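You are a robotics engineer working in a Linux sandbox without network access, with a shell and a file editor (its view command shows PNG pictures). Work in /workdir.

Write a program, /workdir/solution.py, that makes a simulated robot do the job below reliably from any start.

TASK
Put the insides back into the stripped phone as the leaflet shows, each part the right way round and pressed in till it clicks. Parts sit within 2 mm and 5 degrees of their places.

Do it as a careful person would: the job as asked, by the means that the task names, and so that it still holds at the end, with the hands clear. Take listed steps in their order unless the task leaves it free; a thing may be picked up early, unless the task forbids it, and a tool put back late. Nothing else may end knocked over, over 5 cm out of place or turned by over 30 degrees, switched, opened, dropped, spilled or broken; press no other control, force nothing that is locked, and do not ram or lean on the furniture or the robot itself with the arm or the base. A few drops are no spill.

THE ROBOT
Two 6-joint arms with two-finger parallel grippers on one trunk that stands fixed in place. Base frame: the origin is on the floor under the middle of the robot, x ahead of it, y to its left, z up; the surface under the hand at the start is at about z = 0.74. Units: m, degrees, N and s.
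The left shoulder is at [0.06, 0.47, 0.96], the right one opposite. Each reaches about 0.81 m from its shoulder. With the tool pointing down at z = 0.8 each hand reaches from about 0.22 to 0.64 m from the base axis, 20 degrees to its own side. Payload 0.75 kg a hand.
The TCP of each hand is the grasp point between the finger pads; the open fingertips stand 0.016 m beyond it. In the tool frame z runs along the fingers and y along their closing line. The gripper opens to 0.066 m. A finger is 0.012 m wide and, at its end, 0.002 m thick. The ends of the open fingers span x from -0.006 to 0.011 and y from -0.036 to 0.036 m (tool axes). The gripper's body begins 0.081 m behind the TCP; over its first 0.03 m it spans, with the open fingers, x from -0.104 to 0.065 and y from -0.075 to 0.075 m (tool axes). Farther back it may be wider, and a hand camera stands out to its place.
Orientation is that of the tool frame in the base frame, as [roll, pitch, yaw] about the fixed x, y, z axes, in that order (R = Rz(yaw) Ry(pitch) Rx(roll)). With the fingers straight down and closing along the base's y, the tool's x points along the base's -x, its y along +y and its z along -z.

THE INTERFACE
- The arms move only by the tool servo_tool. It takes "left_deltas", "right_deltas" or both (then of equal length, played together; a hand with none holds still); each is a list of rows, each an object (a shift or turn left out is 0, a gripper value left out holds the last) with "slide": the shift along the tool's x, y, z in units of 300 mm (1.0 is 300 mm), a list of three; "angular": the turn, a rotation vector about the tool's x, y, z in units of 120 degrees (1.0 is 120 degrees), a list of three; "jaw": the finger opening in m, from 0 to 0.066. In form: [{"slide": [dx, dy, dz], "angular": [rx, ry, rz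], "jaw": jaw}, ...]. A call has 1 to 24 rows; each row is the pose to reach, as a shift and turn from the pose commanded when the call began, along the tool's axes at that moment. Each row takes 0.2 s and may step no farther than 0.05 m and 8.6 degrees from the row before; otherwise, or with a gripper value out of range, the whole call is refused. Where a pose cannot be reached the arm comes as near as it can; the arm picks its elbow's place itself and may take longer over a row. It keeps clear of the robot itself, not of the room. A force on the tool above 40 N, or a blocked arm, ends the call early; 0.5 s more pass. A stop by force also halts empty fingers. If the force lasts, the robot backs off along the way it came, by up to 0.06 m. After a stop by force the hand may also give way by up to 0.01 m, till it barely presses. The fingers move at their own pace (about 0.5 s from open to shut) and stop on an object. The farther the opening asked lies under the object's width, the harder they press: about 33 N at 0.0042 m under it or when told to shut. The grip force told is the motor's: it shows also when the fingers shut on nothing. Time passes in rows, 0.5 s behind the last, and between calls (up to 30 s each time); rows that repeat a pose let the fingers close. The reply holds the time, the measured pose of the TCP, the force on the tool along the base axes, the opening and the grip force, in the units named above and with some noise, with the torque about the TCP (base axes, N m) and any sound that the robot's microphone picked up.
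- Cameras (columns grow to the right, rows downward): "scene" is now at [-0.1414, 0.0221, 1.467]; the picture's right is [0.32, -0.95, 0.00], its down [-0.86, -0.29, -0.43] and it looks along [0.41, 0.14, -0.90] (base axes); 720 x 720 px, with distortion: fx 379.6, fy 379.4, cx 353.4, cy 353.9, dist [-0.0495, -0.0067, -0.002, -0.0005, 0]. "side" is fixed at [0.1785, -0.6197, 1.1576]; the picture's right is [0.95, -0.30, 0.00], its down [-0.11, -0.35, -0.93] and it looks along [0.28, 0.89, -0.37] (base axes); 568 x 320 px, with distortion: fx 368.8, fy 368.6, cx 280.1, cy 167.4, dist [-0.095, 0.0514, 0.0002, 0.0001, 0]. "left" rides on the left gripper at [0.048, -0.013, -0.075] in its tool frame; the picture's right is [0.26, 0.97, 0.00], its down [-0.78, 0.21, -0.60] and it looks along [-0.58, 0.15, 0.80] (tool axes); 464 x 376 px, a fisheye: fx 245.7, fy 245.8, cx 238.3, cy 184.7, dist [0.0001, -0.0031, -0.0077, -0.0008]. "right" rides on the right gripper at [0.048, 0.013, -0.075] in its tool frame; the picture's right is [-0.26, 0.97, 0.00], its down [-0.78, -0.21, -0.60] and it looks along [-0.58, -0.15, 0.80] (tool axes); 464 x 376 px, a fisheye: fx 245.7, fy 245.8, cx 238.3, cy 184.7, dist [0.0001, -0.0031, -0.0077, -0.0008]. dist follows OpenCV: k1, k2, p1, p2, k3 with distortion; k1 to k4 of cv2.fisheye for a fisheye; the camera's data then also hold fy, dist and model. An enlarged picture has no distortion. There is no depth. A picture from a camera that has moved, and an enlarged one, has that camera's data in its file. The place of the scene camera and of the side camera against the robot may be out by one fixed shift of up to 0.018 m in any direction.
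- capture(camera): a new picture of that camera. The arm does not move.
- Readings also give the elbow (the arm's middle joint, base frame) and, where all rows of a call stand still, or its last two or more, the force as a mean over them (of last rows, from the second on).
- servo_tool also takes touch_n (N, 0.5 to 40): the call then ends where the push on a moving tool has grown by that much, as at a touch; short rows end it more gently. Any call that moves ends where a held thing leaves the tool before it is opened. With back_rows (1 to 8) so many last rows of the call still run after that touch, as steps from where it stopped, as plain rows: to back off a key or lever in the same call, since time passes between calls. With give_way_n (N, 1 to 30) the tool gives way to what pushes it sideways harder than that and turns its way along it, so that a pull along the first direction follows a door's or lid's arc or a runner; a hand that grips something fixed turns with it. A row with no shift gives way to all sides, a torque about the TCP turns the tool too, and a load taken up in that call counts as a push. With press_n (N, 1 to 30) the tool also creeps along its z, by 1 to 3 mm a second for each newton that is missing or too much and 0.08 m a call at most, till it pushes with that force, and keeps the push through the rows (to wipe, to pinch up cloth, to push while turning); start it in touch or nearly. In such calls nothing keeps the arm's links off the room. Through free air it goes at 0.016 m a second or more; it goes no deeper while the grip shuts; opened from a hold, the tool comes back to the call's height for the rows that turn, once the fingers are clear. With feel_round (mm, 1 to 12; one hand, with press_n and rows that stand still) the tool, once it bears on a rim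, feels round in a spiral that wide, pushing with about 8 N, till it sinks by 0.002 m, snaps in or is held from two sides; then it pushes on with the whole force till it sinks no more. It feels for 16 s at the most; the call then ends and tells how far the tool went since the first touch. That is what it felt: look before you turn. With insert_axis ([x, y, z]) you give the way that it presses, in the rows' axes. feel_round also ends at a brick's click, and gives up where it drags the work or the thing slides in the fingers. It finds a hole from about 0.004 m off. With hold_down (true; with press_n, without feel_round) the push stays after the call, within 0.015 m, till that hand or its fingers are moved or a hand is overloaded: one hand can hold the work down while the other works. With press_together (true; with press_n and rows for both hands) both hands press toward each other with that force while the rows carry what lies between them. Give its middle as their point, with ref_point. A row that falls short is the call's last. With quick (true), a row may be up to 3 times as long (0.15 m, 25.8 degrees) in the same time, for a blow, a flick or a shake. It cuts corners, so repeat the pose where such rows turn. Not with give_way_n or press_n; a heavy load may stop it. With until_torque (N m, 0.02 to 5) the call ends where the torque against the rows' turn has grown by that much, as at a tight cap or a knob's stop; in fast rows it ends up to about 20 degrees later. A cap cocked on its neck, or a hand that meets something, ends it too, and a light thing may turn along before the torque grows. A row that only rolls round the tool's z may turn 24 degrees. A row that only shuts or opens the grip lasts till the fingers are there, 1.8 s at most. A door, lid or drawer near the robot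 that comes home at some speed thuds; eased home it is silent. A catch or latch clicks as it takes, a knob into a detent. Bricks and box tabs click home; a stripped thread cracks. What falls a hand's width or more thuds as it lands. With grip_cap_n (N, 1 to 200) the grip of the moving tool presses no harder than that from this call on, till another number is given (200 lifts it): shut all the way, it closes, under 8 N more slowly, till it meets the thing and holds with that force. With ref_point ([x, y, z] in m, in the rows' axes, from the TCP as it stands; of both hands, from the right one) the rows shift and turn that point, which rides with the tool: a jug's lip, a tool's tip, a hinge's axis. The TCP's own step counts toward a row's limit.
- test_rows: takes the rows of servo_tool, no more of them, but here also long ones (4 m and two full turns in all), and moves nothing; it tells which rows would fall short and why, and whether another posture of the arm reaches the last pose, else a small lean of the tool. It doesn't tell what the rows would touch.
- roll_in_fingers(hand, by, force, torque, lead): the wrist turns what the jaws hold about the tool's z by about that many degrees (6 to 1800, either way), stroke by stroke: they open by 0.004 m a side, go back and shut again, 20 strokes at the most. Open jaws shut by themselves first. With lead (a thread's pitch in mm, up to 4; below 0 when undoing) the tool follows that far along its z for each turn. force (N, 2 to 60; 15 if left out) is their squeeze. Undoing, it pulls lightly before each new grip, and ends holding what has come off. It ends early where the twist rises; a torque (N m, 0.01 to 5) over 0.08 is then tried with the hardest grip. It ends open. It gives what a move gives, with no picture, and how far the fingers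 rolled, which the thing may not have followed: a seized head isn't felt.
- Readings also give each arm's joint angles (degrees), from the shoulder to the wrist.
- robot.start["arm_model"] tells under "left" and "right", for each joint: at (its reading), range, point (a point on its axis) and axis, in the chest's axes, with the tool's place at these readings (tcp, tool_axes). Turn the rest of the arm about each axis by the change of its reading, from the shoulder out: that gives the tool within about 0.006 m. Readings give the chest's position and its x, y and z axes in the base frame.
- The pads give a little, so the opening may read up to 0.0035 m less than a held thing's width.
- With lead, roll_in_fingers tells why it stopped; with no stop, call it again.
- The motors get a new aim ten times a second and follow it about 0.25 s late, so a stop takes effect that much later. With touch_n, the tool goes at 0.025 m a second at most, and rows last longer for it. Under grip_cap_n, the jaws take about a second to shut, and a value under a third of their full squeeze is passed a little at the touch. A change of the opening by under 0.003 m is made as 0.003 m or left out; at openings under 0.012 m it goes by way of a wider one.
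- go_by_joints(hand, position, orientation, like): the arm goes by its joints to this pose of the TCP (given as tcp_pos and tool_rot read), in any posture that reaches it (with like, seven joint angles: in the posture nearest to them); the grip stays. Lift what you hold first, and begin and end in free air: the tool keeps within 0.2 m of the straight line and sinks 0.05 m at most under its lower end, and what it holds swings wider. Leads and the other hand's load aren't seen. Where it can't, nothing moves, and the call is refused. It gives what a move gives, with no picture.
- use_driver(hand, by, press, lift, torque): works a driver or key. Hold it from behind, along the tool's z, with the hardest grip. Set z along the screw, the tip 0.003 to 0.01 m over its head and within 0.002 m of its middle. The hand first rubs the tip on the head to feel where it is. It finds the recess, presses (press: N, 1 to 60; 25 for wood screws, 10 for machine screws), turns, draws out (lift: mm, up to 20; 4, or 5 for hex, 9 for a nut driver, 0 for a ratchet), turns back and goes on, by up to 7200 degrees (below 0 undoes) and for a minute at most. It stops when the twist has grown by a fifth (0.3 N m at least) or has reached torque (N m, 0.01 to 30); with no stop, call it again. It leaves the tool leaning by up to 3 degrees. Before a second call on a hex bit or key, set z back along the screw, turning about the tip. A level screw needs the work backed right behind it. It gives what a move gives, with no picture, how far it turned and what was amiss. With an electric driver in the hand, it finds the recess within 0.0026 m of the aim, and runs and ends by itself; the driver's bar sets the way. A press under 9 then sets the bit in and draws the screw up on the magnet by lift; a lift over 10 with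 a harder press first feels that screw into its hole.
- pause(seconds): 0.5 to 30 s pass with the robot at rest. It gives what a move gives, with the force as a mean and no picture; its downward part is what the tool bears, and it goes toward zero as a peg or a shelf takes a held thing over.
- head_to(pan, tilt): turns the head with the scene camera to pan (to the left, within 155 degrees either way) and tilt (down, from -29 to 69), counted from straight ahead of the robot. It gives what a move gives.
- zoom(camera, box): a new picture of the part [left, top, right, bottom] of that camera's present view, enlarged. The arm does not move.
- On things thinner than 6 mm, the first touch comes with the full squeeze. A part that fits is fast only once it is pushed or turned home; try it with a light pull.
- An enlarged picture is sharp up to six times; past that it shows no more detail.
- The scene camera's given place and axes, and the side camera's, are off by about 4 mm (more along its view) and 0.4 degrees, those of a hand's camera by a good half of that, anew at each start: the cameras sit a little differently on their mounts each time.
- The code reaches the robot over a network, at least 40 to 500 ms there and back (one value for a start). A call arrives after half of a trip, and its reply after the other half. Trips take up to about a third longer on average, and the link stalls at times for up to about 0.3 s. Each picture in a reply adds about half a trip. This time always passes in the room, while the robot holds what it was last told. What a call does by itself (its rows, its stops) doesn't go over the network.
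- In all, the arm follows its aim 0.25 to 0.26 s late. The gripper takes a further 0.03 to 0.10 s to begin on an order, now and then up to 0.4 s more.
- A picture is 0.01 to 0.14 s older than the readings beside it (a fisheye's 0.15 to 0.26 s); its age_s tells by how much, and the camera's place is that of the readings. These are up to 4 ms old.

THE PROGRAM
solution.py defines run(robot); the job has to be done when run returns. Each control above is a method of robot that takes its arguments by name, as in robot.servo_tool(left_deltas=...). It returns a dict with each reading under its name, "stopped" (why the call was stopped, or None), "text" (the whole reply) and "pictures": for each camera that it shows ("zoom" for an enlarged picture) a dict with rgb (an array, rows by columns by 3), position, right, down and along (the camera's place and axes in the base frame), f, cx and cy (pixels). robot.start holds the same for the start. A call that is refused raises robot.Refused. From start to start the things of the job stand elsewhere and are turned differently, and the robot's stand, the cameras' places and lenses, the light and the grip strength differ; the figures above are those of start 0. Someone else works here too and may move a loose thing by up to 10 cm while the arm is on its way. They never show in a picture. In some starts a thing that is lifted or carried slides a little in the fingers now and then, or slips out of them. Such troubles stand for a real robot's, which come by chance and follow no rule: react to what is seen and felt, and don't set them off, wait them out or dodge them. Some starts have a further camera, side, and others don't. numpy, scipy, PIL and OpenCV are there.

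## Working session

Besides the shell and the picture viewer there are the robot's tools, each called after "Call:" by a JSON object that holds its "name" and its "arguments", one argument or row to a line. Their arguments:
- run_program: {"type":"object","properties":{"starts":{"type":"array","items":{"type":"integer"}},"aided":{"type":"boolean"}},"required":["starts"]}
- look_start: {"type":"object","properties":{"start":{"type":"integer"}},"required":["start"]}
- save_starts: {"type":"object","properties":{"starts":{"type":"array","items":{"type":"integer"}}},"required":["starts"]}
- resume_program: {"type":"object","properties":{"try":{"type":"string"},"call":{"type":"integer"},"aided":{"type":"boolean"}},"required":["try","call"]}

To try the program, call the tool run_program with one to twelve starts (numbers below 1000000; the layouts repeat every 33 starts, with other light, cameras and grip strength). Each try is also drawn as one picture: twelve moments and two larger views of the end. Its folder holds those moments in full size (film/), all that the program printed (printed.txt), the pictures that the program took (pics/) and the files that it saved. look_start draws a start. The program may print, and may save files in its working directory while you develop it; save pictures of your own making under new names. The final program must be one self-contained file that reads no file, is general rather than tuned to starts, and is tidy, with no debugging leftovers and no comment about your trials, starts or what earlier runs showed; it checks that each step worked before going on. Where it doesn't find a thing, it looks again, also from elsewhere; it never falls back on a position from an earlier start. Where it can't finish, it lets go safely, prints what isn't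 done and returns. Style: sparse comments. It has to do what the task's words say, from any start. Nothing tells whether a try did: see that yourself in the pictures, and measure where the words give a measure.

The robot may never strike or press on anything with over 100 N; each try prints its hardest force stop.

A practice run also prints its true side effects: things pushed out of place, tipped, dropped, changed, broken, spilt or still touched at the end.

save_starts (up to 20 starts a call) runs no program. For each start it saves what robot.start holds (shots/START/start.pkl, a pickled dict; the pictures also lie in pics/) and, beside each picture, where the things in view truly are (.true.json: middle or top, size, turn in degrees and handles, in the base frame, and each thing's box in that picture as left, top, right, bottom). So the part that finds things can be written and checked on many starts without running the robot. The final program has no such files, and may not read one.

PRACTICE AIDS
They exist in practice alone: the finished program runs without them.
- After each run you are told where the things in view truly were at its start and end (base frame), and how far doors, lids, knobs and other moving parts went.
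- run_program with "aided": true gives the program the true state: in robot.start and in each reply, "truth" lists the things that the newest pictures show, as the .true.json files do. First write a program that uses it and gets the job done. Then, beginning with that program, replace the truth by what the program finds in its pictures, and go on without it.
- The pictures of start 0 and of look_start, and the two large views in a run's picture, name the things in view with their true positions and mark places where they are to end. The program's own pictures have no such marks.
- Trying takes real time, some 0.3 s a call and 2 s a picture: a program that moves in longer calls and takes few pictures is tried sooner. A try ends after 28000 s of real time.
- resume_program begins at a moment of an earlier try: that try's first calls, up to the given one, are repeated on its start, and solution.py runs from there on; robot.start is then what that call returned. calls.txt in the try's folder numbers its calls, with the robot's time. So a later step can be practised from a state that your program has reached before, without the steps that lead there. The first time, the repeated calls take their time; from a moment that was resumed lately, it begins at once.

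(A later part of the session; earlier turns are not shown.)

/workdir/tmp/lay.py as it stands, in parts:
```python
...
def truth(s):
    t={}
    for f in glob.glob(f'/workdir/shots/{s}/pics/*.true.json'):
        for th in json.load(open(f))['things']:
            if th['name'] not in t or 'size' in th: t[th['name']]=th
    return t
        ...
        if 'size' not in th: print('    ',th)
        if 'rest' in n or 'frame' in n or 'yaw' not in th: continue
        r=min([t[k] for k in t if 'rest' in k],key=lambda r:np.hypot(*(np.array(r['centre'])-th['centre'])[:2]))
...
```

```bash
cd /workdir; sed -i "s/if 'rest' in n or 'frame' in n or 'yaw' not in th: continue/if 'rest' in n or 'frame' in n or 'yaw' not in th or sum('rest' in k for k in t)<2: continue/" tmp/lay.py; python3 tmp/lay.py | tail -28; python3 -c "
import sys;sys.path.insert(0,'tmp')
from lay import *
for s in (28,7):
  for n,t in truth(s).items(): print(t)
"
```

```text
21  [0.503, 0.118, 0.765] -88.0 [0.461, 0.331, 0.748] -92.0 [0.47, -0.091, 0.748] -91.0 16 [0.3706, 0.4114, 1.0945] [0.2886, 0.0243, 0.9662] [14.7, 48.5] True []
22  [0.403, 0.123, 0.767] -87.0 [0.385, 0.321, 0.75] -83.0 [0.39, -0.099, 0.75] -87.0 16 [0.3872, 0.4286, 1.0229] [0.2889, 0.0207, 0.9675] [7.5, 60.6] True []
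23  [0.411, 0.092, 0.772] -90.0 [0.365, 0.293, 0.755] -83.0 [0.368, -0.107, 0.755] -95.0 16 [0.3106, 0.451, 1.0864] [0.2873, 0.0363, 0.9724] [13.8, 53.8] True []
24  [0.513, 0.098, 0.774] -86.0 [0.47, 0.306, 0.757] -79.0 [0.503, -0.117, 0.757] -94.0 16 [0.411, 0.3794, 1.0533] [0.354, 0.0013, 0.9751] [14.8, 57.9] True []
25  [0.532, 0.061, 0.768] -94.0 [0.54, 0.265, 0.75] -89.0 [0.473, -0.158, 0.75] -94.0 16 [0.3328, 0.2533, 1.0269] [0.351, -0.0493, 1.0126] [10.4, 52.1] True []
26  [0.419, 0.125, 0.77] -88.0 [0.403, 0.331, 0.752] -83.0 [0.404, -0.085, 0.752] -78.0 16 [0.3396, 0.375, 1.0452] [0.2882, 0.0219, 0.9698] [5.5, 55.9] True []
27  [0.604, 0.106, 0.759] -88.0 [0.577, 0.312, 0.742] -87.0 [0.556, -0.087, 0.742] -99.0 16 [0.3447, 0.3498, 1.0705] [0.3536, -0.0111, 0.9606] [13.5, 57.6] True ['green lead']
     {'name': 'green lead', 'centre': [0.488, -0.328, 0.738], 'corners': [[0.575, -0.371, 0.74], [0.573, -0.281, 0.739], [0.445, -0.279, 0.737], [0.44, -0.375, 0.737]], 'top_z': 0.74}
28  none none none 16 [0.3559, 0.4264, 1.0659] [0.3953, -0.4691, 1.0364] [23.2, 63.6] True []
29  [0.449, 0.164, 0.775] -83.0 [0.404, 0.372, 0.757] -85.0 [0.409, -0.048, 0.757] -90.0 16 [0.3094, 0.3964, 1.0401] [0.2875, 0.031, 0.9747] [18.9, 61.3] True []
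30  [0.562, 0.133, 0.76] -88.0 [0.541, 0.353, 0.742] -88.0 [0.553, -0.086, 0.742] -84.0 16 [0.3799, 0.4039, 1.0889] [0.3536, 0.0052, 0.9598] [9.6, 38.2] True ['green lead']
     {'name': 'green lead', 'centre': [0.447, -0.301, 0.738], 'corners': [[0.535, -0.343, 0.74], [0.532, -0.253, 0.74], [0.404, -0.252, 0.738], [0.4, -0.348, 0.738]], 'top_z': 0.74, 'box': [296, 330, 385, 339]}
31  [0.439, 0.027, 0.766] -96.0 [0.453, 0.232, 0.749] -92.0 [0.367, -0.189, 0.749] -98.0 16 [0.4192, 0.2976, 1.0253] [0.2896, -0.01, 1.0335] [11.4, 61.1] True []
32  [0.55, 0.074, 0.76] -90.0 [0.516, 0.295, 0.743] -92.0 [0.469, -0.126, 0.743] -94.0 16 [0.4218, 0.3729, 1.0253] [0.2864, -0.0456, 1.0413] [-2.5, 54.7] True []
main board 30 [36.01 -0.1   0.    3.4  13.  ] [0.31 0.44 0.   0.49 0.  ]
charging board 30 [-47.89  34.93   0.     3.4   13.  ] [0.53 0.5  0.   0.49 0.  ]
earpiece 30 [-5.003e+01  2.000e-02  0.000e+00  4.400e+00  1.300e+01] [0.34 0.51 0.   0.49 0.  ]
front camera 24 [-14.01  -0.05   0.     5.    13.  ] [0.15 0.44 0.   0.   0.  ]
main camera 30 [ 44.93 -80.07   0.     7.    13.  ] [0.49 0.55 0.   0.   0.  ]
wide camera 30 [-45.  -79.9   0.    6.4  13. ] [0.57 0.48 0.   0.49 0.  ]
zoom camera 30 [ -0.18 -79.92  90.     6.4   13.  ] [0.54 0.4  0.   0.49 0.  ]
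loudspeaker 30 [-45.04 -45.08   0.     3.4   13.  ] [0.49 0.49 0.   0.49 0.  ]
vibration motor 30 [-3.000e-02 -4.504e+01  9.000e+01  3.400e+00  1.300e+01] [0.42 0.3  0.   0.49 0.  ]
phone battery 30 [26.05 34.79  0.    4.17 13.  ] [0.36 0.38 0.   0.37 0.  ]
board shield 30 [36.04 79.89  0.    1.4  13.  ] [0.57 0.44 0.   0.49 0.  ]
speaker cover 30 [ 44.08 -45.06   0.     1.4   13.  ] [0.42 0.33 0.   0.49 0.  ]
charging coil 30 [-34.07  80.02   0.     1.4   13.  ] [0.57 0.34 0.   0.49 0.  ]
green slim plug 2 [168.47   0.77   2.5    8.     0.  ] [ 6.56 20.58  2.5   0.    0.  ]
{'name': 'main board', 'centre': [0.399, 0.305, 0.761], 'size': [0.034, 0.046, 0.004], 'yaw': -88.0, 'tilt': 0, 'foot_top_z': [0.759, 0.763], 'box': [149, 52, 175, 86]}
{'name': 'charging board', 'centre': [0.41, -0.033, 0.761], 'size': [0.011, 0.054, 0.004], 'yaw': -90.0, 'tilt': 0, 'foot_top_z': [0.759, 0.763], 'box': [9, 38, 30, 73]}
{'name': 'earpiece', 'centre': [0.396, 0.39, 0.762], 'size': [0.009, 0.022, 0.004], 'yaw': -88.0, 'tilt': 0, 'foot_top_z': [0.759, 0.764], 'box': [210, 73, 219, 88]}
{'name': 'front camera', 'centre': [0.397, 0.354, 0.762], 'size': [0.009, 0.016, 0.005], 'yaw': -88.0, 'tilt': 0, 'foot_top_z': [0.759, 0.764], 'box': [187, 70, 196, 81]}
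{'name': 'main camera', 'centre': [0.319, 0.293, 0.763], 'size': [0.015, 0.018, 0.007], 'yaw': -88.0, 'tilt': 0, 'foot_top_z': [0.759, 0.766], 'box': [159, 12, 173, 27]}
{'name': 'wide camera', 'centre': [0.316, 0.383, 0.763], 'size': [0.013, 0.018, 0.006], 'yaw': -88.0, 'tilt': 0, 'foot_top_z': [0.759, 0.766], 'box': [219, 24, 230, 37]}
{'name': 'zoom camera', 'centre': [0.317, 0.338, 0.763], 'size': [0.012, 0.018, 0.006], 'yaw': 2.0, 'tilt': 0, 'foot_top_z': [0.759, 0.766], 'box': [187, 19, 202, 30]}
{'name': 'loudspeaker', 'centre': [0.33, -0.036, 0.761], 'size': [0.013, 0.034, 0.004], 'yaw': -90.0, 'tilt': 0, 'foot_top_z': [0.759, 0.763], 'box': [12, 5, 34, 34]}
{'name': 'vibration motor', 'centre': [0.33, -0.081, 0.761], 'size': [0.013, 0.024, 0.004], 'yaw': 0.0, 'tilt': 0, 'foot_top_z': [0.759, 0.763], 'box': [4, 12, 20, 30]}
{'name': 'phone battery', 'centre': [0.41, -0.107, 0.761], 'size': [0.068, 0.058, 0.004], 'yaw': -90.0, 'tilt': 0, 'foot_top_z': [0.759, 0.763], 'box': [-17, 26, 24, 83]}
{'name': 'board shield', 'centre': [0.479, 0.308, 0.76], 'size': [0.032, 0.044, 0.002], 'yaw': -88.0, 'tilt': 0, 'foot_top_z': [0.759, 0.761], 'box': [145, 99, 166, 129]}
{'name': 'speaker cover', 'centre': [0.33, -0.125, 0.76], 'size': [0.025, 0.056, 0.002], 'yaw': -90.0, 'tilt': 0, 'foot_top_z': [0.759, 0.761], 'box': [-5, 8, 16, 40]}
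{'name': 'charging coil', 'centre': [0.476, 0.377, 0.76], 'size': [0.046, 0.046, 0.002], 'yaw': -88.0, 'tilt': 0, 'foot_top_z': [0.759, 0.761], 'box': [178, 107, 209, 139]}
{'name': 'yellow wide plug', 'centre': [0.411, -0.496, 0.751], 'size': [0.017, 0.009, 0.036], 'yaw': -91.0, 'tilt': 90, 'foot_top_z': [0.746, 0.755]}
{'name': 'yellow slim plug', 'centre': [0.412, -0.406, 0.75], 'size': [0.013, 0.008, 0.032], 'yaw': -91.0, 'tilt': 90, 'foot_top_z': [0.746, 0.754]}
{'name': 'docked phone', 'centre': [0.547, -0.454, 0.781], 'size': [0.068, 0.142, 0.008], 'yaw': -91.0, 'tilt': 0, 'foot_top_z': [0.776, 0.785]}
{'name': 'main board', 'centre': [0.54, 0.303, 0.753], 'size': [0.034, 0.046, 0.004], 'yaw': -79.0, 'tilt': 0, 'foot_top_z': [0.751, 0.755], 'box': [176, 151, 197, 173]}
{'name': 'charging board', 'centre': [0.565, -0.018, 0.753], 'size': [0.011, 0.054, 0.004], 'yaw': -97.0, 'tilt': 0, 'foot_top_z': [0.751, 0.755]}
{'name': 'earpiece', 'centre': [0.524, 0.387, 0.753], 'size': [0.009, 0.022, 0.004], 'yaw': -79.0, 'tilt': 0, 'foot_top_z': [0.751, 0.756], 'box': [229, 157, 234, 168]}
{'name': 'front camera', 'centre': [0.531, 0.352, 0.754], 'size': [0.009, 0.016, 0.005], 'yaw': -79.0, 'tilt': 0, 'foot_top_z': [0.751, 0.756]}
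{'name': 'main camera', 'centre': [0.463, 0.279, 0.755], 'size': [0.015, 0.018, 0.007], 'yaw': -79.0, 'tilt': 0, 'foot_top_z': [0.751, 0.758], 'box': [174, 119, 184, 130]}
{'name': 'wide camera', 'centre': [0.446, 0.368, 0.754], 'size': [0.013, 0.018, 0.006], 'yaw': -79.0, 'tilt': 0, 'foot_top_z': [0.751, 0.758], 'box': [225, 118, 233, 129]}
{'name': 'zoom camera', 'centre': [0.455, 0.323, 0.754], 'size': [0.012, 0.018, 0.006], 'yaw': 11.0, 'tilt': 0, 'foot_top_z': [0.751, 0.758], 'box': [199, 119, 209, 127]}
{'name': 'loudspeaker', 'centre': [0.485, -0.011, 0.753], 'size': [0.013, 0.034, 0.004], 'yaw': -97.0, 'tilt': 0, 'foot_top_z': [0.751, 0.755], 'box': [41, 111, 51, 130]}
{'name': 'vibration motor', 'centre': [0.479, -0.055, 0.753], 'size': [0.013, 0.024, 0.004], 'yaw': -7.0, 'tilt': 0, 'foot_top_z': [0.751, 0.755], 'box': [26, 111, 37, 123]}
{'name': 'phone battery', 'centre': [0.555, -0.091, 0.753], 'size': [0.068, 0.058, 0.004], 'yaw': -97.0, 'tilt': 0, 'foot_top_z': [0.751, 0.755], 'box': [14, 129, 37, 144]}
{'name': 'board shield', 'centre': [0.618, 0.318, 0.752], 'size': [0.032, 0.044, 0.002], 'yaw': -79.0, 'tilt': 0, 'foot_top_z': [0.751, 0.753], 'box': [183, 186, 199, 203]}
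{'name': 'speaker cover', 'centre': [0.473, -0.099, 0.752], 'size': [0.025, 0.056, 0.002], 'yaw': -97.0, 'tilt': 0, 'foot_top_z': [0.751, 0.753], 'box': [10, 98, 27, 130]}
{'name': 'charging coil', 'centre': [0.605, 0.386, 0.752], 'size': [0.046, 0.046, 0.002], 'yaw': -79.0, 'tilt': 0, 'foot_top_z': [0.751, 0.753], 'box': [212, 186, 234, 203]}
{'name': 'short parts rest', 'centre': [0.524, -0.061, 0.745], 'size': [0.15, 0.18, 0.013], 'yaw': -97.0, 'tilt': 0, 'foot_top_z': [0.738, 0.751], 'box': [4, 75, 69, 146]}
{'name': 'stripped phone frame', 'centre': [0.564, 0.135, 0.762], 'size': [0.152, 0.074, 0.008], 'yaw': -88.0, 'tilt': 0, 'foot_top_z': [0.758, 0.766]}
{'name': 'green lead', 'centre': [0.452, -0.299, 0.74], 'corners': [[0.54, -0.341, 0.743], [0.537, -0.251, 0.742], [0.409, -0.25, 0.74], [0.405, -0.347, 0.74]], 'top_z': 0.743}
```

Call:
{"name": "look_start", "arguments": {
  "start": 28
}}

```text
t: 0.0
left_tcp_pos: [0.3559, 0.4264, 1.0659]
left_tool_rot: [180.0, -0.6, -180.0]
left_ft_force: [0.2, 0.3, 0.2]
left_moment: [0.0, 0.01, 0.01]
left_gripper_width: 0.066
left_gripper_force: 0.1
left_joint angles: [8.3, -11.0, 0.0, 101.1, 0.1, 90.5, 8.2]
left_elbow: [0.061, 0.47, 1.2661]
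right_tcp_pos: [0.3953, -0.4691, 1.0364]
right_tool_rot: [179.9, -0.6, 179.9]
right_ft_force: [0.0, 0.0, 0.0]
right_moment: [0.0, 0.0, -0.01]
right_gripper_width: 0.066
right_gripper_force: 0.1
right_joint angles: [0.1, -4.0, 0.0, 99.2, 0.1, 85.4, 0.2]
right_elbow: [0.0991, -0.47, 1.2632]
chest position: [0.0, -0.0002, 0.9601]
chest axes: [[1.0, 0.0, 0.0], [0.0, 1.0, 0.0], [0.0, 0.0, 1.0]]
head pan, tilt: [23.2, 63.6]
pictures: runs/003_start28/pics/000_scene.png, runs/003_start28/pics/000_right.png, runs/003_start28/pics/000_left.png, runs/003_start28/pics/000_side.png
```

View /workdir/runs/003_start28/pics/000_scene.png

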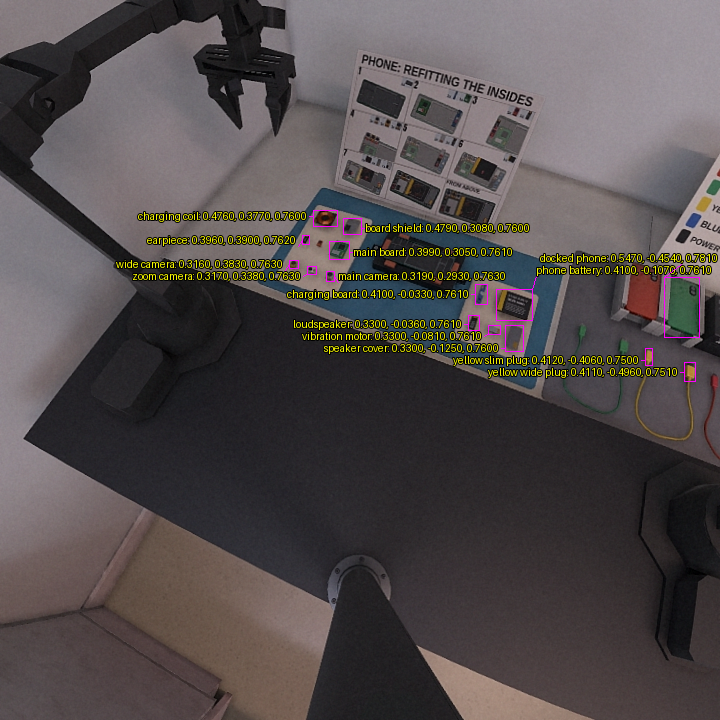

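```bash
cd /workdir; cat > solution.py <<'E'
import numpy as np, cv2, pickle
from scipy.spatial.transform import Rotation as Rot

def pose(r,h):
    return np.array(r[h+'_tcp_pos']), Rot.from_euler('xyz',r[h+'_tool_rot'],degrees=True).as_matrix()
def proj(p,X):
    X=np.array(X)-p['position']
    c=np.array([X@p['right'],X@p['down'],X@p['along']])
    x,y=c[0]/c[2],c[1]/c[2];r2=x*x+y*y;k=1+p['dist'][0]*r2+p['dist'][1]*r2*r2
    return np.array([p['f']*x*k+p['cx'],p['fy']*y*k+p['cy']])
def move(robot,r,h,tgt):
    p,R=pose(r,h)
    d=R.T@(np.array(tgt)-p)
    n=max(2,int(np.linalg.norm(d)/0.035)+1)
    rows=[{'slide':list(d*(i+1)/n/0.3)} for i in range(n)]
    r=robot.servo_tool(**{h+'_deltas':rows})
    print(r['text'], list(r['pictures']))
    return r
def run(robot):
    r=robot.start
    T={t['name']:t for t in r['truth']}
    print(r['truth'])
    r=move(robot,r,'right',[0.33,-0.35,1.0])
    print(r.get('truth'))
    r=robot.capture(camera='scene'); p=r['pictures']['scene']
    print(r['text'])
    def z(X,w):
        u=proj(p,X)
        q=robot.zoom(camera='scene',box=[int(u[0]-w/2),int(u[1]-w/2),int(u[0]+w/2),int(u[1]+w/2)])
        print(q['text'],{k:(v.shape if k=='rgb' else v) for k,v in q['pictures']['zoom'].items()})
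    robot.zoom(camera='scene',box=[340,40,570,270])
    for b in ([350,60,470,180],[440,70,560,190],[340,120,460,240],[420,130,540,250]):
        robot.zoom(camera='scene',box=b)
    for n in ['stripped phone frame','long parts rest','short parts rest']:
        z(T[n]['centre'],120)
    z(T['stripped phone frame']['centre'],80)
    c=np.array(T['stripped phone frame']['centre'])
    r=move(robot,r,'left',c+[0.02,0,0.12])
    q=robot.zoom(camera='left',box=[100,0,340,240])
    print(q['text'],{k:(v.shape if k=='rgb' else v) for k,v in q['pictures']['zoom'].items()})
    q=robot.zoom(camera='left',box=[0,0,464,376])
    print(q['text'],{k:(v.shape if k=='rgb' else v) for k,v in q['pictures']['zoom'].items()})
    r=move(robot,r,'left',c+[0.0,0,0.05])
    q=robot.zoom(camera='left',box=[100,0,340,240])
    r=move(robot,r,'left',np.array(T['main board']['centre'])+[0.0,0.03,0.08])
    q=robot.zoom(camera='left',box=[100,0,340,240])
    r=move(robot,r,'right',np.array(T['short parts rest']['centre'])+[0.0,0.0,0.09])
    q=robot.zoom(camera='right',box=[130,0,370,240])
E
```

```text
(no output)
```

Call:
{"name": "run_program", "arguments": {
  "starts": [0],
  "aided": true
}}

```text
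start 0: the program crashed; ended at 4 s after 11 calls; force stops 0; side effects: none; picture: runs/004_start0/film.png
truly, at the start (base frame, m): main board middle [0.423, 0.318, 0.755], turned -85.0 degrees; charging board middle [0.404, -0.053, 0.755], turned -86.0 degrees; earpiece middle [0.415, 0.403, 0.755], turned -85.0 degrees; front camera middle [0.418, 0.368, 0.756], turned -85.0 degrees; main camera middle [0.344, 0.302, 0.757], turned -85.0 degrees; wide camera middle [0.336, 0.391, 0.756], turned -85.0 degrees; zoom camera middle [0.34, 0.346, 0.756], turned 5.0 degrees; loudspeaker middle [0.324, -0.061, 0.755], turned -86.0 degrees; vibration motor middle [0.327, -0.106, 0.755], turned 4.0 degrees; phone battery middle [0.409, -0.127, 0.755], turned -86.0 degrees; board shield middle [0.502, 0.325, 0.754], turned -85.0 degrees; speaker cover middle [0.33, -0.15, 0.754], turned -86.0 degrees; charging coil middle [0.496, 0.395, 0.754], turned -85.0 degrees; stripped phone frame middle [0.44, 0.13, 0.764], turned -86.0 degrees; short parts rest middle [0.372, -0.103, 0.747], turned -86.0 degrees; long parts rest middle [0.419, 0.354, 0.747], turned -85.0 degrees
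truly, at the end (base frame, m): main board middle [0.423, 0.318, 0.755], turned -85.0 degrees; charging board middle [0.404, -0.053, 0.755], turned -86.0 degrees; earpiece middle [0.415, 0.403, 0.755], turned -85.0 degrees; front camera middle [0.418, 0.368, 0.756], turned -85.0 degrees; main camera middle [0.344, 0.302, 0.757], turned -85.0 degrees; wide camera middle [0.336, 0.391, 0.756], turned -85.0 degrees; zoom camera middle [0.34, 0.346, 0.756], turned 5.0 degrees; loudspeaker middle [0.324, -0.061, 0.755], turned -86.0 degrees; vibration motor middle [0.327, -0.106, 0.755], turned 4.0 degrees; phone battery middle [0.409, -0.127, 0.755], turned -86.0 degrees; board shield middle [0.502, 0.325, 0.754], turned -85.0 degrees; speaker cover middle [0.33, -0.15, 0.754], turned -86.0 degrees; charging coil middle [0.496, 0.395, 0.754], turned -85.0 degrees; green lead middle [0.343, -0.308, 0.742]; yellow lead middle [0.354, -0.453, 0.742]; green wide plug middle [0.457, -0.345, 0.745], turned -86.0 degrees
'name': 'charging coil', 'centre': [0.496, 0.395, 0.754], 'size': [0.046, 0.046, 0.002], 'yaw': -85.0, 'tilt': 0, 'foot_top_z': [0.753, 0.755]}, {'name': 'green lead', 'centre': [0.343, -0.308, 0.742], 'corners': [[0.432, -0.347, 0.745], [0.426, -0.257, 0.744], [0.298, -0.261, 0.742], [0.297, -0.357, 0.742]], 'top_z': 0.745}, {'name': 'yellow lead', 'centre': [0.354, -0.453, 0.742], 'corners': [[0.443, -0.492, 0.745], [0.437, -0.402, 0.744], [0.304, -0.412, 0.742], [0.313, -0.504, 0.742]], 'top_z': 0.745}, {'name': 'green slim plug', 'centre': [0.449, -0.256, 0.744], 'size': [0.013, 0.008, 0.032], 'yaw': -86.0, 'tilt': 90, 'foot_top_z': [0.74, 0.748]}]
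taken
5.92 times; it has an f, cx and cy of its own {'position': array([-0.1414,  0.0221,  1.467 ]), 'right': array([ 0.3199, -0.9475,  0.    ]), 'down': array([-0.8565, -0.2892, -0.4274]), 'along': array([ 0.405 ,  0.1367, -0.9041]), 'f': 2247.5, 'cx': 146.5, 'cy': 944.4, 'age_s': 0.026, 'rgb': (720, 720, 3)}
5.89 times; it has an f, cx and cy of its own {'position': array([-0.1414,  0.0221,  1.467 ]), 'right': array([ 0.3199, -0.9475,  0.    ]), 'down': array([-0.8565, -0.2892, -0.4274]), 'along': array([ 0.405 ,  0.1367, -0.9041]), 'f': 2237.6, 'cx': 690.5, 'cy': 1014.3, 'age_s': 0.026, 'rgb': (720, 720, 3)}
5.85 times; it has an f, cx and cy of its own {'position': array([-0.1414,  0.0221,  1.467 ]), 'right': array([ 0.3199, -0.9475,  0.    ]), 'down': array([-0.8565, -0.2892, -0.4274]), 'along': array([ 0.405 ,  0.1367, -0.9041]), 'f': 2220.0, 'cx': -390.2, 'cy': 619.7, 'age_s': 0.04, 'rgb': (720, 720, 3)}
8.89 times; it has an f, cx and cy of its own {'position': array([-0.1414,  0.0221,  1.467 ]), 'right': array([ 0.3199, -0.9475,  0.    ]), 'down': array([-0.8565, -0.2892, -0.4274]), 'along': array([ 0.405 ,  0.1367, -0.9041]), 'f': 3374.2, 'cx': 41.0, 'cy': 1234.6, 'age_s': 0.02, 'rgb': (720, 720, 3)}
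Traceback (most recent call last):
  File "solution.py", line 38, in run
    r=move(robot,r,'left',c+[0.02,0,0.12])
  File "solution.py", line 12, in move
    p,R=pose(r,h)
        ~~~~^^^^^
  File "solution.py", line 5, in pose
    return np.array(r[h+'_tcp_pos']), Rot.from_euler('xyz',r[h+'_tool_rot'],degrees=True).as_matrix()
                    ~^^^^^^^^^^^^^^
KeyError: 'left_tcp_pos'
```

```bash
cd /workdir; ls runs/004_start0 runs/004_start0/pics; cat runs/004_start0/calls.txt; cut -c1-300 runs/004_start0/printed.txt | head -50
```

```text
runs/004_start0:
calls.txt
film
film.png
pics
printed.txt
solution.py

runs/004_start0/pics:
000_left.json
000_left.png
000_right.json
000_right.png
000_scene.json
000_scene.png
000_side.json
000_side.png
002_scene.json
002_scene.png
003_zoom.json
003_zoom.png
004_zoom.json
004_zoom.png
005_zoom.json
005_zoom.png
006_zoom.json
006_zoom.png
007_zoom.json
007_zoom.png
008_zoom.json
008_zoom.png
009_zoom.json
009_zoom.png
010_zoom.json
010_zoom.png
011_zoom.json
011_zoom.png
1 3.0 s servo_tool
2 3.1 s capture
3 3.2 s zoom
4 3.2 s zoom
5 3.3 s zoom
6 3.4 s zoom
7 3.5 s zoom
8 3.6 s zoom
9 3.7 s zoom
10 3.8 s zoom
11 3.9 s zoom
[{'name': 'main board', 'centre': [0.423, 0.318, 0.755], 'size': [0.034, 0.046, 0.004], 'yaw': -85.0, 'tilt': 0, 'foot_top_z': [0.753, 0.757]}, {'name': 'charging board', 'centre': [0.404, -0.053, 0.755], 'size': [0.011, 0.054, 0.004], 'yaw': -86.0, 'tilt': 0, 'foot_top_z': [0.753, 0.757]}, {'name':
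t: 3.0
left_tcp_pos: [0.3303, 0.3738, 1.0626]
left_tool_rot: [179.8, -0.5, 180.0]
left_ft_force: [-0.5, -0.4, -0.4]
left_moment: [-0.03, -0.02, 0.03]
left_gripper_width: 0.0659
left_gripper_force: 0.1
left_joint angles: [19.6, -13.3, 0.0, 104.0, 0.0, 89.9, 19.5]
left_elbow: [0.0491, 0.4741, 1.2661]
right_tcp_pos: [0.3327, -0.3481, 0.9959]
right_tool_rot: [-179.7, -1.1, -179.8]
right_ft_force: [2.9, 1.1, 0.6]
right_moment: [0.0, -0.02, 0.0]
right_gripper_width: 0.0659
right_gripper_force: 0.0
right_joint angles: [24.0, -9.2, 0.0, 112.7, 0.2, 77.7, 23.7]
right_elbow: [0.0701, -0.4659, 1.2663]
right joints allow a turn about the tool's z of: [150.0, -190.0]
chest position: [-0.0, 0.0001, 0.9602]
chest axes: [[1.0, 0.0, 0.0], [0.0, 1.0, 0.0], [0.0, 0.0, 1.0]]
head pan, tilt: [18.7, 64.7] []
[{'name': 'main board', 'centre': [0.423, 0.318, 0.755], 'size': [0.034, 0.046, 0.004], 'yaw': -85.0, 'tilt': 0, 'foot_top_z': [0.753, 0.757]}, {'name': 'charging board', 'centre': [0.404, -0.053, 0.755], 'size': [0.011, 0.054, 0.004], 'yaw': -86.0, 'tilt': 0, 'foot_top_z': [0.753, 0.757]}, {'name':
taken
5.92 times; it has an f, cx and cy of its own {'position': array([-0.1414,  0.0221,  1.467 ]), 'right': array([ 0.3199, -0.9475,  0.    ]), 'down': array([-0.8565, -0.2892, -0.4274]), 'along': array([ 0.405 ,  0.1367, -0.9041]), 'f': 2247.5, 'cx': 146.5, 'cy': 944.4, 'age_s': 0.026, 'rgb': (720, 720
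5.89 times; it has an f, cx and cy of its own {'position': array([-0.1414,  0.0221,  1.467 ]), 'right': array([ 0.3199, -0.9475,  0.    ]), 'down': array([-0.8565, -0.2892, -0.4274]), 'along': array([ 0.405 ,  0.1367, -0.9041]), 'f': 2237.6, 'cx': 690.5, 'cy': 1014.3, 'age_s': 0.026, 'rgb': (720, 72
5.85 times; it has an f, cx and cy of its own {'position': array([-0.1414,  0.0221,  1.467 ]), 'right': array([ 0.3199, -0.9475,  0.    ]), 'down': array([-0.8565, -0.2892, -0.4274]), 'along': array([ 0.405 ,  0.1367, -0.9041]), 'f': 2220.0, 'cx': -390.2, 'cy': 619.7, 'age_s': 0.04, 'rgb': (720, 720
8.89 times; it has an f, cx and cy of its own {'position': array([-0.1414,  0.0221,  1.467 ]), 'right': array([ 0.3199, -0.9475,  0.    ]), 'down': array([-0.8565, -0.2892, -0.4274]), 'along': array([ 0.405 ,  0.1367, -0.9041]), 'f': 3374.2, 'cx': 41.0, 'cy': 1234.6, 'age_s': 0.02, 'rgb': (720, 720,
Traceback (most recent call last):
  File "solution.py", line 38, in run
    r=move(robot,r,'left',c+[0.02,0,0.12])
  File "solution.py", line 12, in move
    p,R=pose(r,h)
        ~~~~^^^^^
  File "solution.py", line 5, in pose
    return np.array(r[h+'_tcp_pos']), Rot.from_euler('xyz',r[h+'_tool_rot'],degrees=True).as_matrix()
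                    ~^^^^^^^^^^^^^^
KeyError: 'left_tcp_pos'
```

View /workdir/runs/004_start0/pics/003_zoom.png

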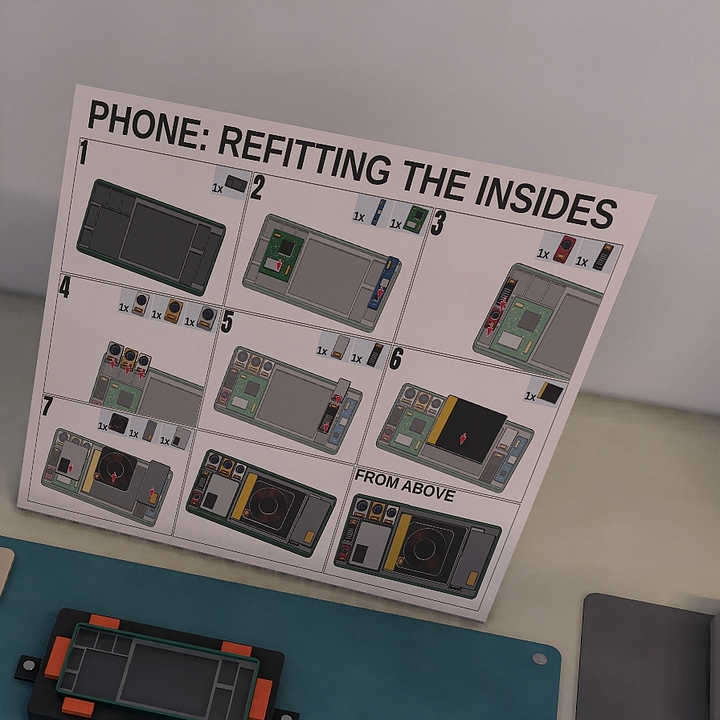

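```bash
cd /workdir; cat > tmp/mont.py <<'E'
import sys,cv2,numpy as np
def mont(ims,cols,size=None,out='/workdir/tmp/m.png'):
    if size: ims=[cv2.resize(i,(size,int(size*i.shape[0]/i.shape[1])),interpolation=cv2.INTER_AREA) for i in ims]
    H=max(i.shape[0] for i in ims);W=max(i.shape[1] for i in ims)
    rows=(len(ims)+cols-1)//cols
    o=np.zeros((rows*H,cols*W,3),np.uint8)
    for k,i in enumerate(ims):
        if i.ndim==2: i=cv2.cvtColor(i,cv2.COLOR_GRAY2BGR)
        o[k//cols*H:k//cols*H+i.shape[0],k%cols*W:k%cols*W+i.shape[1]]=i
    cv2.imwrite(out,o)
if __name__=='__main__':
    mont([cv2.imread(f) for f in sys.argv[4:]],int(sys.argv[2]),int(sys.argv[3]),'/workdir/tmp/'+sys.argv[1]+'.png')
E
python3 tmp/mont.py m 2 0 runs/004_start0/pics/00[4-7]_zoom.png;python3 tmp/mont.py m2 2 0 runs/004_start0/pics/00[89]_zoom.png runs/004_start0/pics/01*_zoom.png
```

```text
(no output)
```

View /workdir/tmp/m.png

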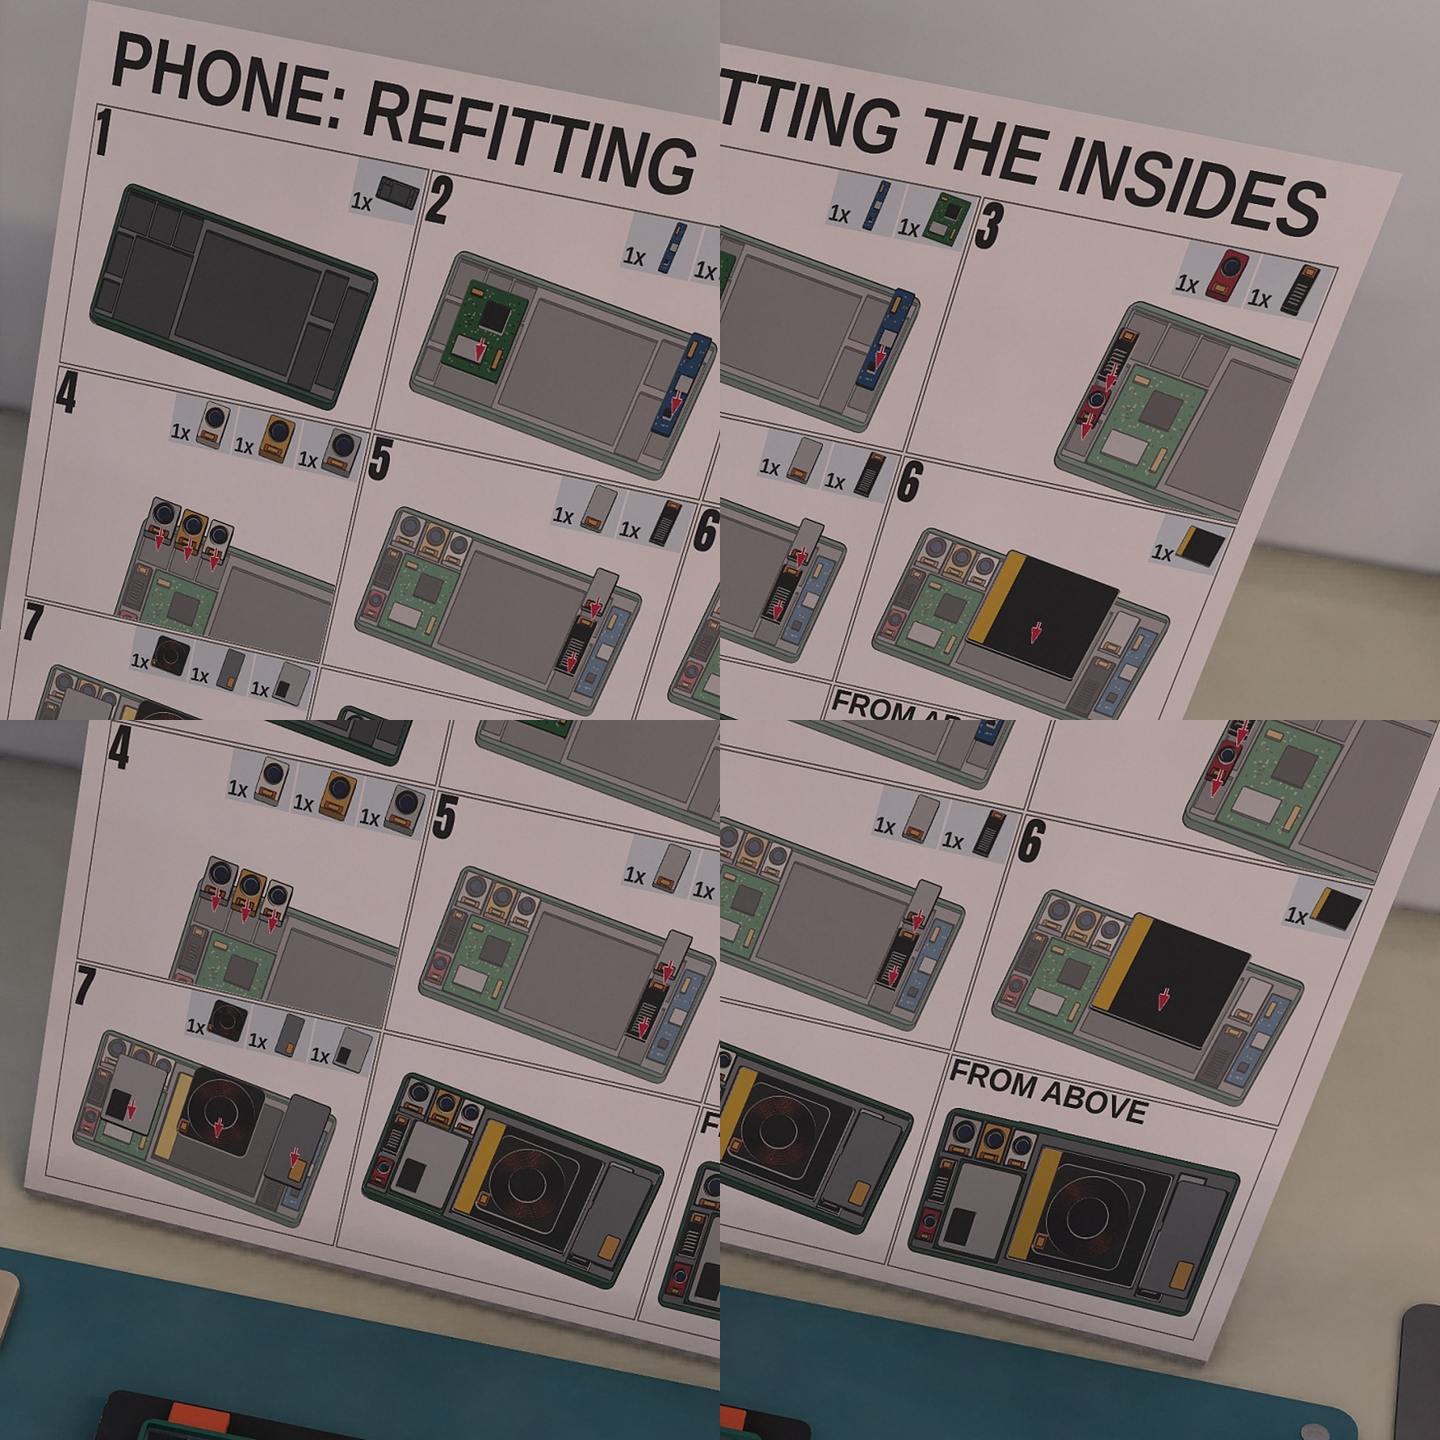

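View /workdir/tmp/m2.png

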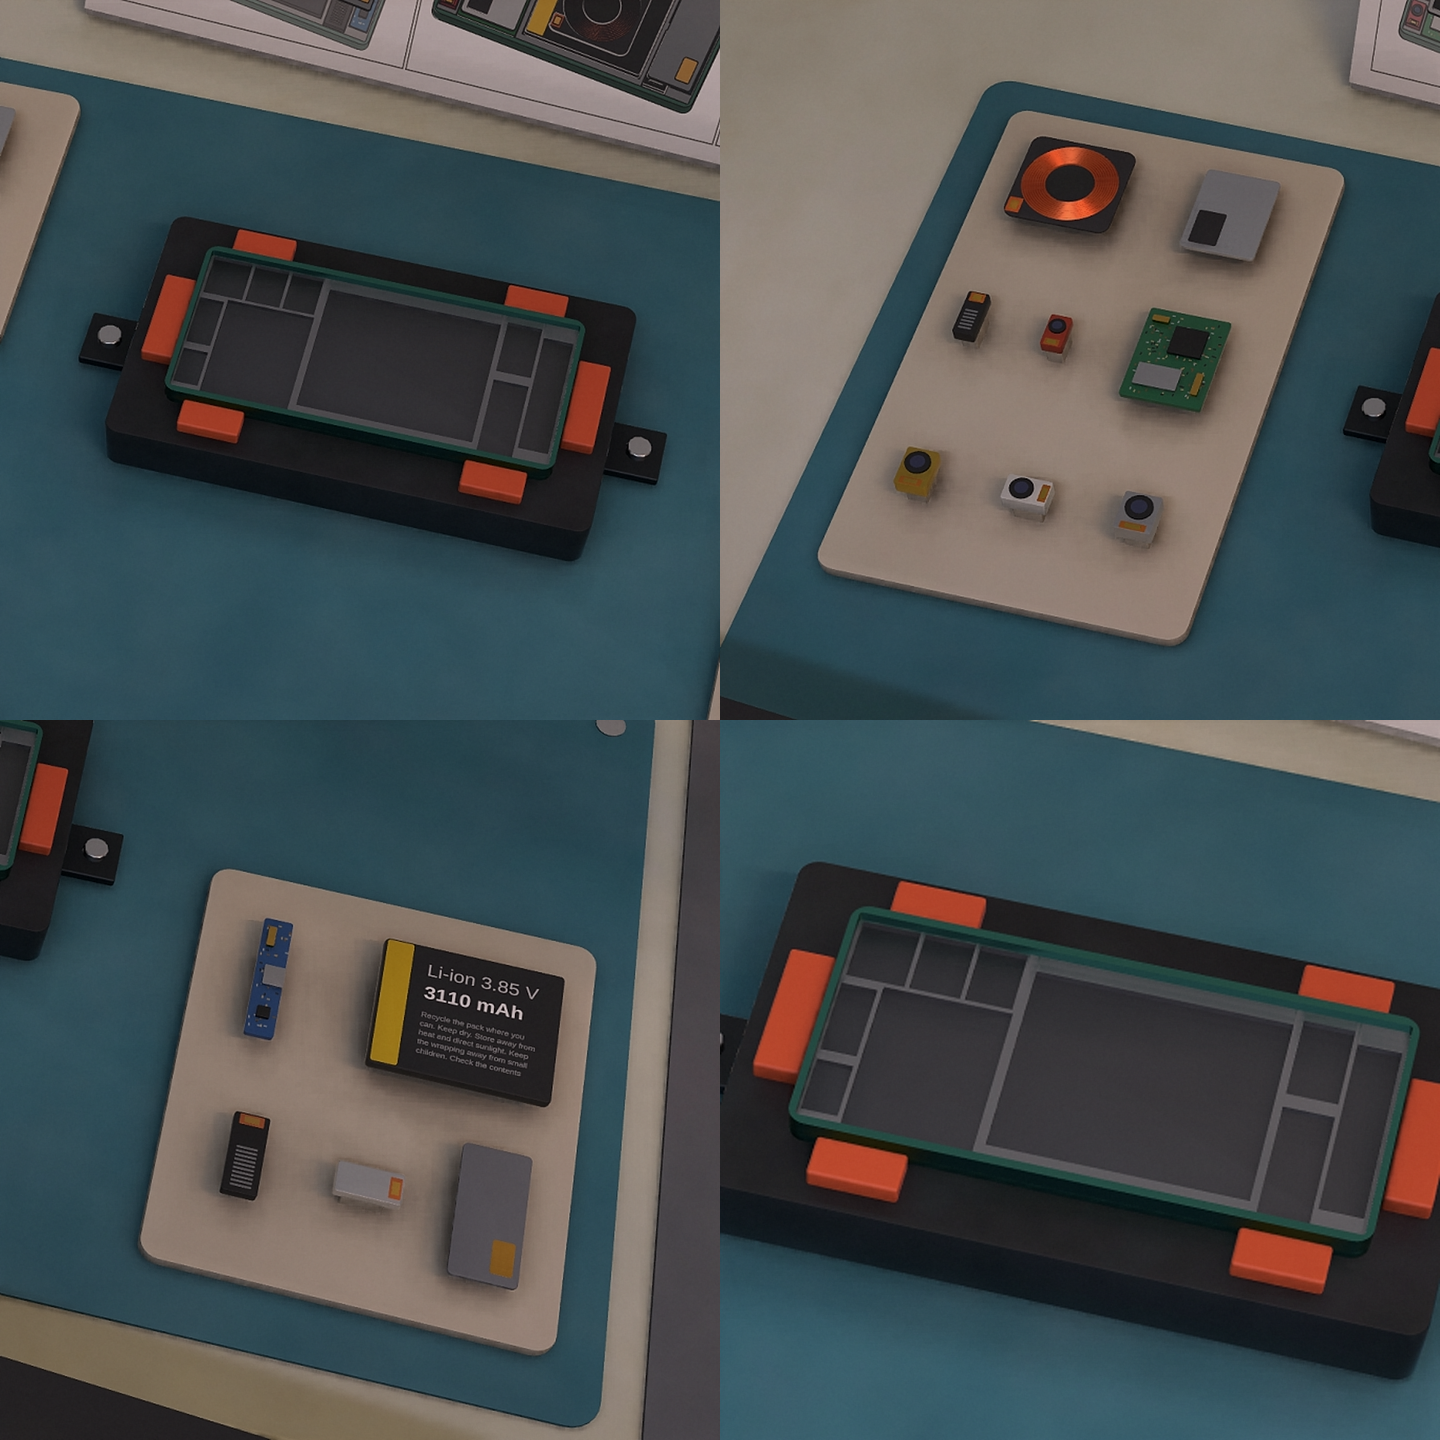

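```bash
cd /workdir; python3 - <<'E'
s=open('solution.py').read()
s=s[:s.index('def run')]+'''
def run(robot):
    r=robot.start
    T={t['name']:t for t in r['truth']}
    r=move(robot,r,'right',[0.33,-0.35,1.0])
    c=np.array(T['stripped phone frame']['centre'])
    def z(cam,box):
        q=robot.zoom(camera=cam,box=box)
        print(q['text'],{k:(v.shape if k=='rgb' else v) for k,v in q['pictures']['zoom'].items()})
    r=move(robot,r,'left',c+[0.02,0,0.12])
    robot.capture(camera='left')
    z('left',[100,0,340,240])
    z('left',[0,0,464,376])
    r=move(robot,r,'left',c+[0.0,0,0.05])
    robot.capture(camera='left')
    z('left',[100,0,340,240])
    z('side',[240,140,340,230])
    z('scene',[330,170,450,290])
    r=robot.servo_tool(left_deltas=[{'jaw':0.012}])
    print(r['text'])
    robot.capture(camera='left')
    z('left',[170,80,310,220])
    z('side',[240,140,340,230])
    z('scene',[330,170,450,290])
    r=robot.servo_tool(left_deltas=[{'jaw':0.0}])
    print(r['text'])
    z('left',[170,80,310,220])
    r=robot.servo_tool(left_deltas=[{'jaw':0.066}])
    r=move(robot,r,'left',np.array(T['main board']['centre'])+[0.0,0.03,0.08])
    z('left',[100,0,340,240])
    r=move(robot,r,'right',np.array(T['short parts rest']['centre'])+[0.0,0.0,0.09])
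    z('right',[130,0,370,240])
    z('side',[230,190,370,310])
'''
open('solution.py','w').write(s)
E
```

```text
(no output)
```

Call:
{"name": "run_program", "arguments": {
  "starts": [0],
  "aided": true
}}

```text
start 0: the program ran to its end; ended at 16 s after 23 calls; force stops 0; side effects: none; picture: runs/005_start0/film.png
truly, at the start (base frame, m): main board middle [0.423, 0.318, 0.755], turned -85.0 degrees; charging board middle [0.404, -0.053, 0.755], turned -86.0 degrees; earpiece middle [0.415, 0.403, 0.755], turned -85.0 degrees; front camera middle [0.418, 0.368, 0.756], turned -85.0 degrees; main camera middle [0.344, 0.302, 0.757], turned -85.0 degrees; wide camera middle [0.336, 0.391, 0.756], turned -85.0 degrees; zoom camera middle [0.34, 0.346, 0.756], turned 5.0 degrees; loudspeaker middle [0.324, -0.061, 0.755], turned -86.0 degrees; vibration motor middle [0.327, -0.106, 0.755], turned 4.0 degrees; phone battery middle [0.409, -0.127, 0.755], turned -86.0 degrees; board shield middle [0.502, 0.325, 0.754], turned -85.0 degrees; speaker cover middle [0.33, -0.15, 0.754], turned -86.0 degrees; charging coil middle [0.496, 0.395, 0.754], turned -85.0 degrees; stripped phone frame middle [0.44, 0.13, 0.764], turned -86.0 degrees; short parts rest middle [0.372, -0.103, 0.747], turned -86.0 degrees; long parts rest middle [0.419, 0.354, 0.747], turned -85.0 degrees
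truly, at the end (base frame, m): main board middle [0.423, 0.318, 0.755], turned -85.0 degrees; charging board middle [0.404, -0.053, 0.755], turned -86.0 degrees; earpiece middle [0.415, 0.403, 0.755], turned -85.0 degrees; front camera middle [0.418, 0.368, 0.756], turned -85.0 degrees; main camera middle [0.344, 0.302, 0.757], turned -85.0 degrees; wide camera middle [0.336, 0.391, 0.756], turned -85.0 degrees; zoom camera middle [0.34, 0.346, 0.756], turned 5.0 degrees; loudspeaker middle [0.324, -0.061, 0.755], turned -86.0 degrees; vibration motor middle [0.327, -0.106, 0.755], turned 4.0 degrees; phone battery middle [0.409, -0.127, 0.755], turned -86.0 degrees; board shield middle [0.502, 0.325, 0.754], turned -85.0 degrees; speaker cover middle [0.33, -0.15, 0.754], turned -86.0 degrees; charging coil middle [0.496, 0.395, 0.754], turned -85.0 degrees; long parts rest middle [0.419, 0.354, 0.747], turned -85.0 degrees; short parts rest middle [0.372, -0.103, 0.747], turned -86.0 degrees; green slim plug middle [0.449, -0.256, 0.744], turned -86.0 degrees
 13.1
left_tcp_pos: [0.4211, 0.3473, 0.824]
left_tool_rot: [179.2, -1.6, 179.8]
left_ft_force: [3.7, -1.8, -1.2]
left_moment: [0.01, 0.09, 0.01]
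left_gripper_width: 0.0659
left_gripper_force: 0.2
left_joint angles: [18.9, 20.5, 0.0, 110.4, -0.2, 50.9, 18.8]
left_elbow: [0.2121, 0.4179, 1.2201]
right_tcp_pos: [0.333, -0.3497, 0.996]
right_tool_rot: [-179.7, -1.1, -179.9]
right_ft_force: [2.9, 1.1, -0.1]
right_moment: [0.02, -0.03, -0.02]
right_gripper_width: 0.0659
right_gripper_force: 0.1
right_joint angles: [23.7, -9.2, 0.0, 112.7, 0.2, 77.7, 23.5]
right_elbow: [0.0701, -0.4659, 1.2663]
left joints allow a turn about the tool's z of: [190.0, -150.0]
chest position: [-0.0, 0.0001, 0.9602]
chest axes: [[1.0, 0.0, 0.0], [0.0, 1.0, 0.0], [0.0, 0.0, 1.0]]
head pan, tilt: [18.7, 64.7] []
1.35 times; it has an f, cx and cy of its own {'position': array([0.3754, 0.3339, 0.9021]), 'right': array([-0.2526,  0.9674,  0.019 ]), 'down': array([0.7927, 0.1957, 0.5773]), 'along': array([ 0.5547,  0.1609, -0.8163]), 'f': 332.5, 'cx': 276.6, 'cy': 373.8, 'age_s': 0.24, 'rgb': (464, 464, 3)}
t: 15.6
left_tcp_pos: [0.4212, 0.3483, 0.8241]
left_tool_rot: [179.4, -1.7, 179.9]
left_ft_force: [2.4, -0.8, -2.3]
left_moment: [0.02, 0.04, -0.02]
left_gripper_width: 0.0659
left_gripper_force: 0.1
left_joint angles: [18.6, 20.5, 0.0, 110.4, -0.1, 50.9, 18.5]
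left_elbow: [0.212, 0.4189, 1.2199]
right_tcp_pos: [0.3696, -0.1076, 0.8474]
right_tool_rot: [-179.9, -0.3, -179.9]
right_ft_force: [-1.9, -3.1, 0.3]
right_moment: [0.08, -0.06, -0.01]
right_gripper_width: 0.0659
right_gripper_force: 0.0
right_joint angles: [49.4, 32.1, 0.0, 84.7, 0.2, 63.5, 49.1]
right_elbow: [0.1967, -0.311, 1.182]
right joints allow a turn about the tool's z of: [120.0, -220.0]
chest position: [-0.0, 0.0001, 0.9602]
chest axes: [[1.0, 0.0, 0.0], [0.0, 1.0, 0.0], [0.0, 0.0, 1.0]]
head pan, tilt: [18.7, 64.7] []
1.36 times; it has an f, cx and cy of its own {'position': array([ 0.3227, -0.0945,  0.9214]), 'right': array([ 0.2539,  0.9673, -0.0027]), 'down': array([ 0.779 , -0.2028,  0.5933]), 'along': array([ 0.5733, -0.1528, -0.805 ]), 'f': 334.8, 'cx': 203.0, 'cy': 371.9, 'age_s': 0.223, 'rgb': (464, 464, 3)}
2.60 times; it has an f, cx and cy of its own {'position': array([ 0.1785, -0.6197,  1.1576]), 'right': array([ 0.954 , -0.2999,  0.    ]), 'down': array([-0.1101, -0.3501, -0.9302]), 'along': array([ 0.279 ,  0.8874, -0.3669]), 'f': 959.5, 'cx': 231.0, 'cy': -58.9, 'age_s': 0.094, 'rgb': (319, 568, 3)}
```

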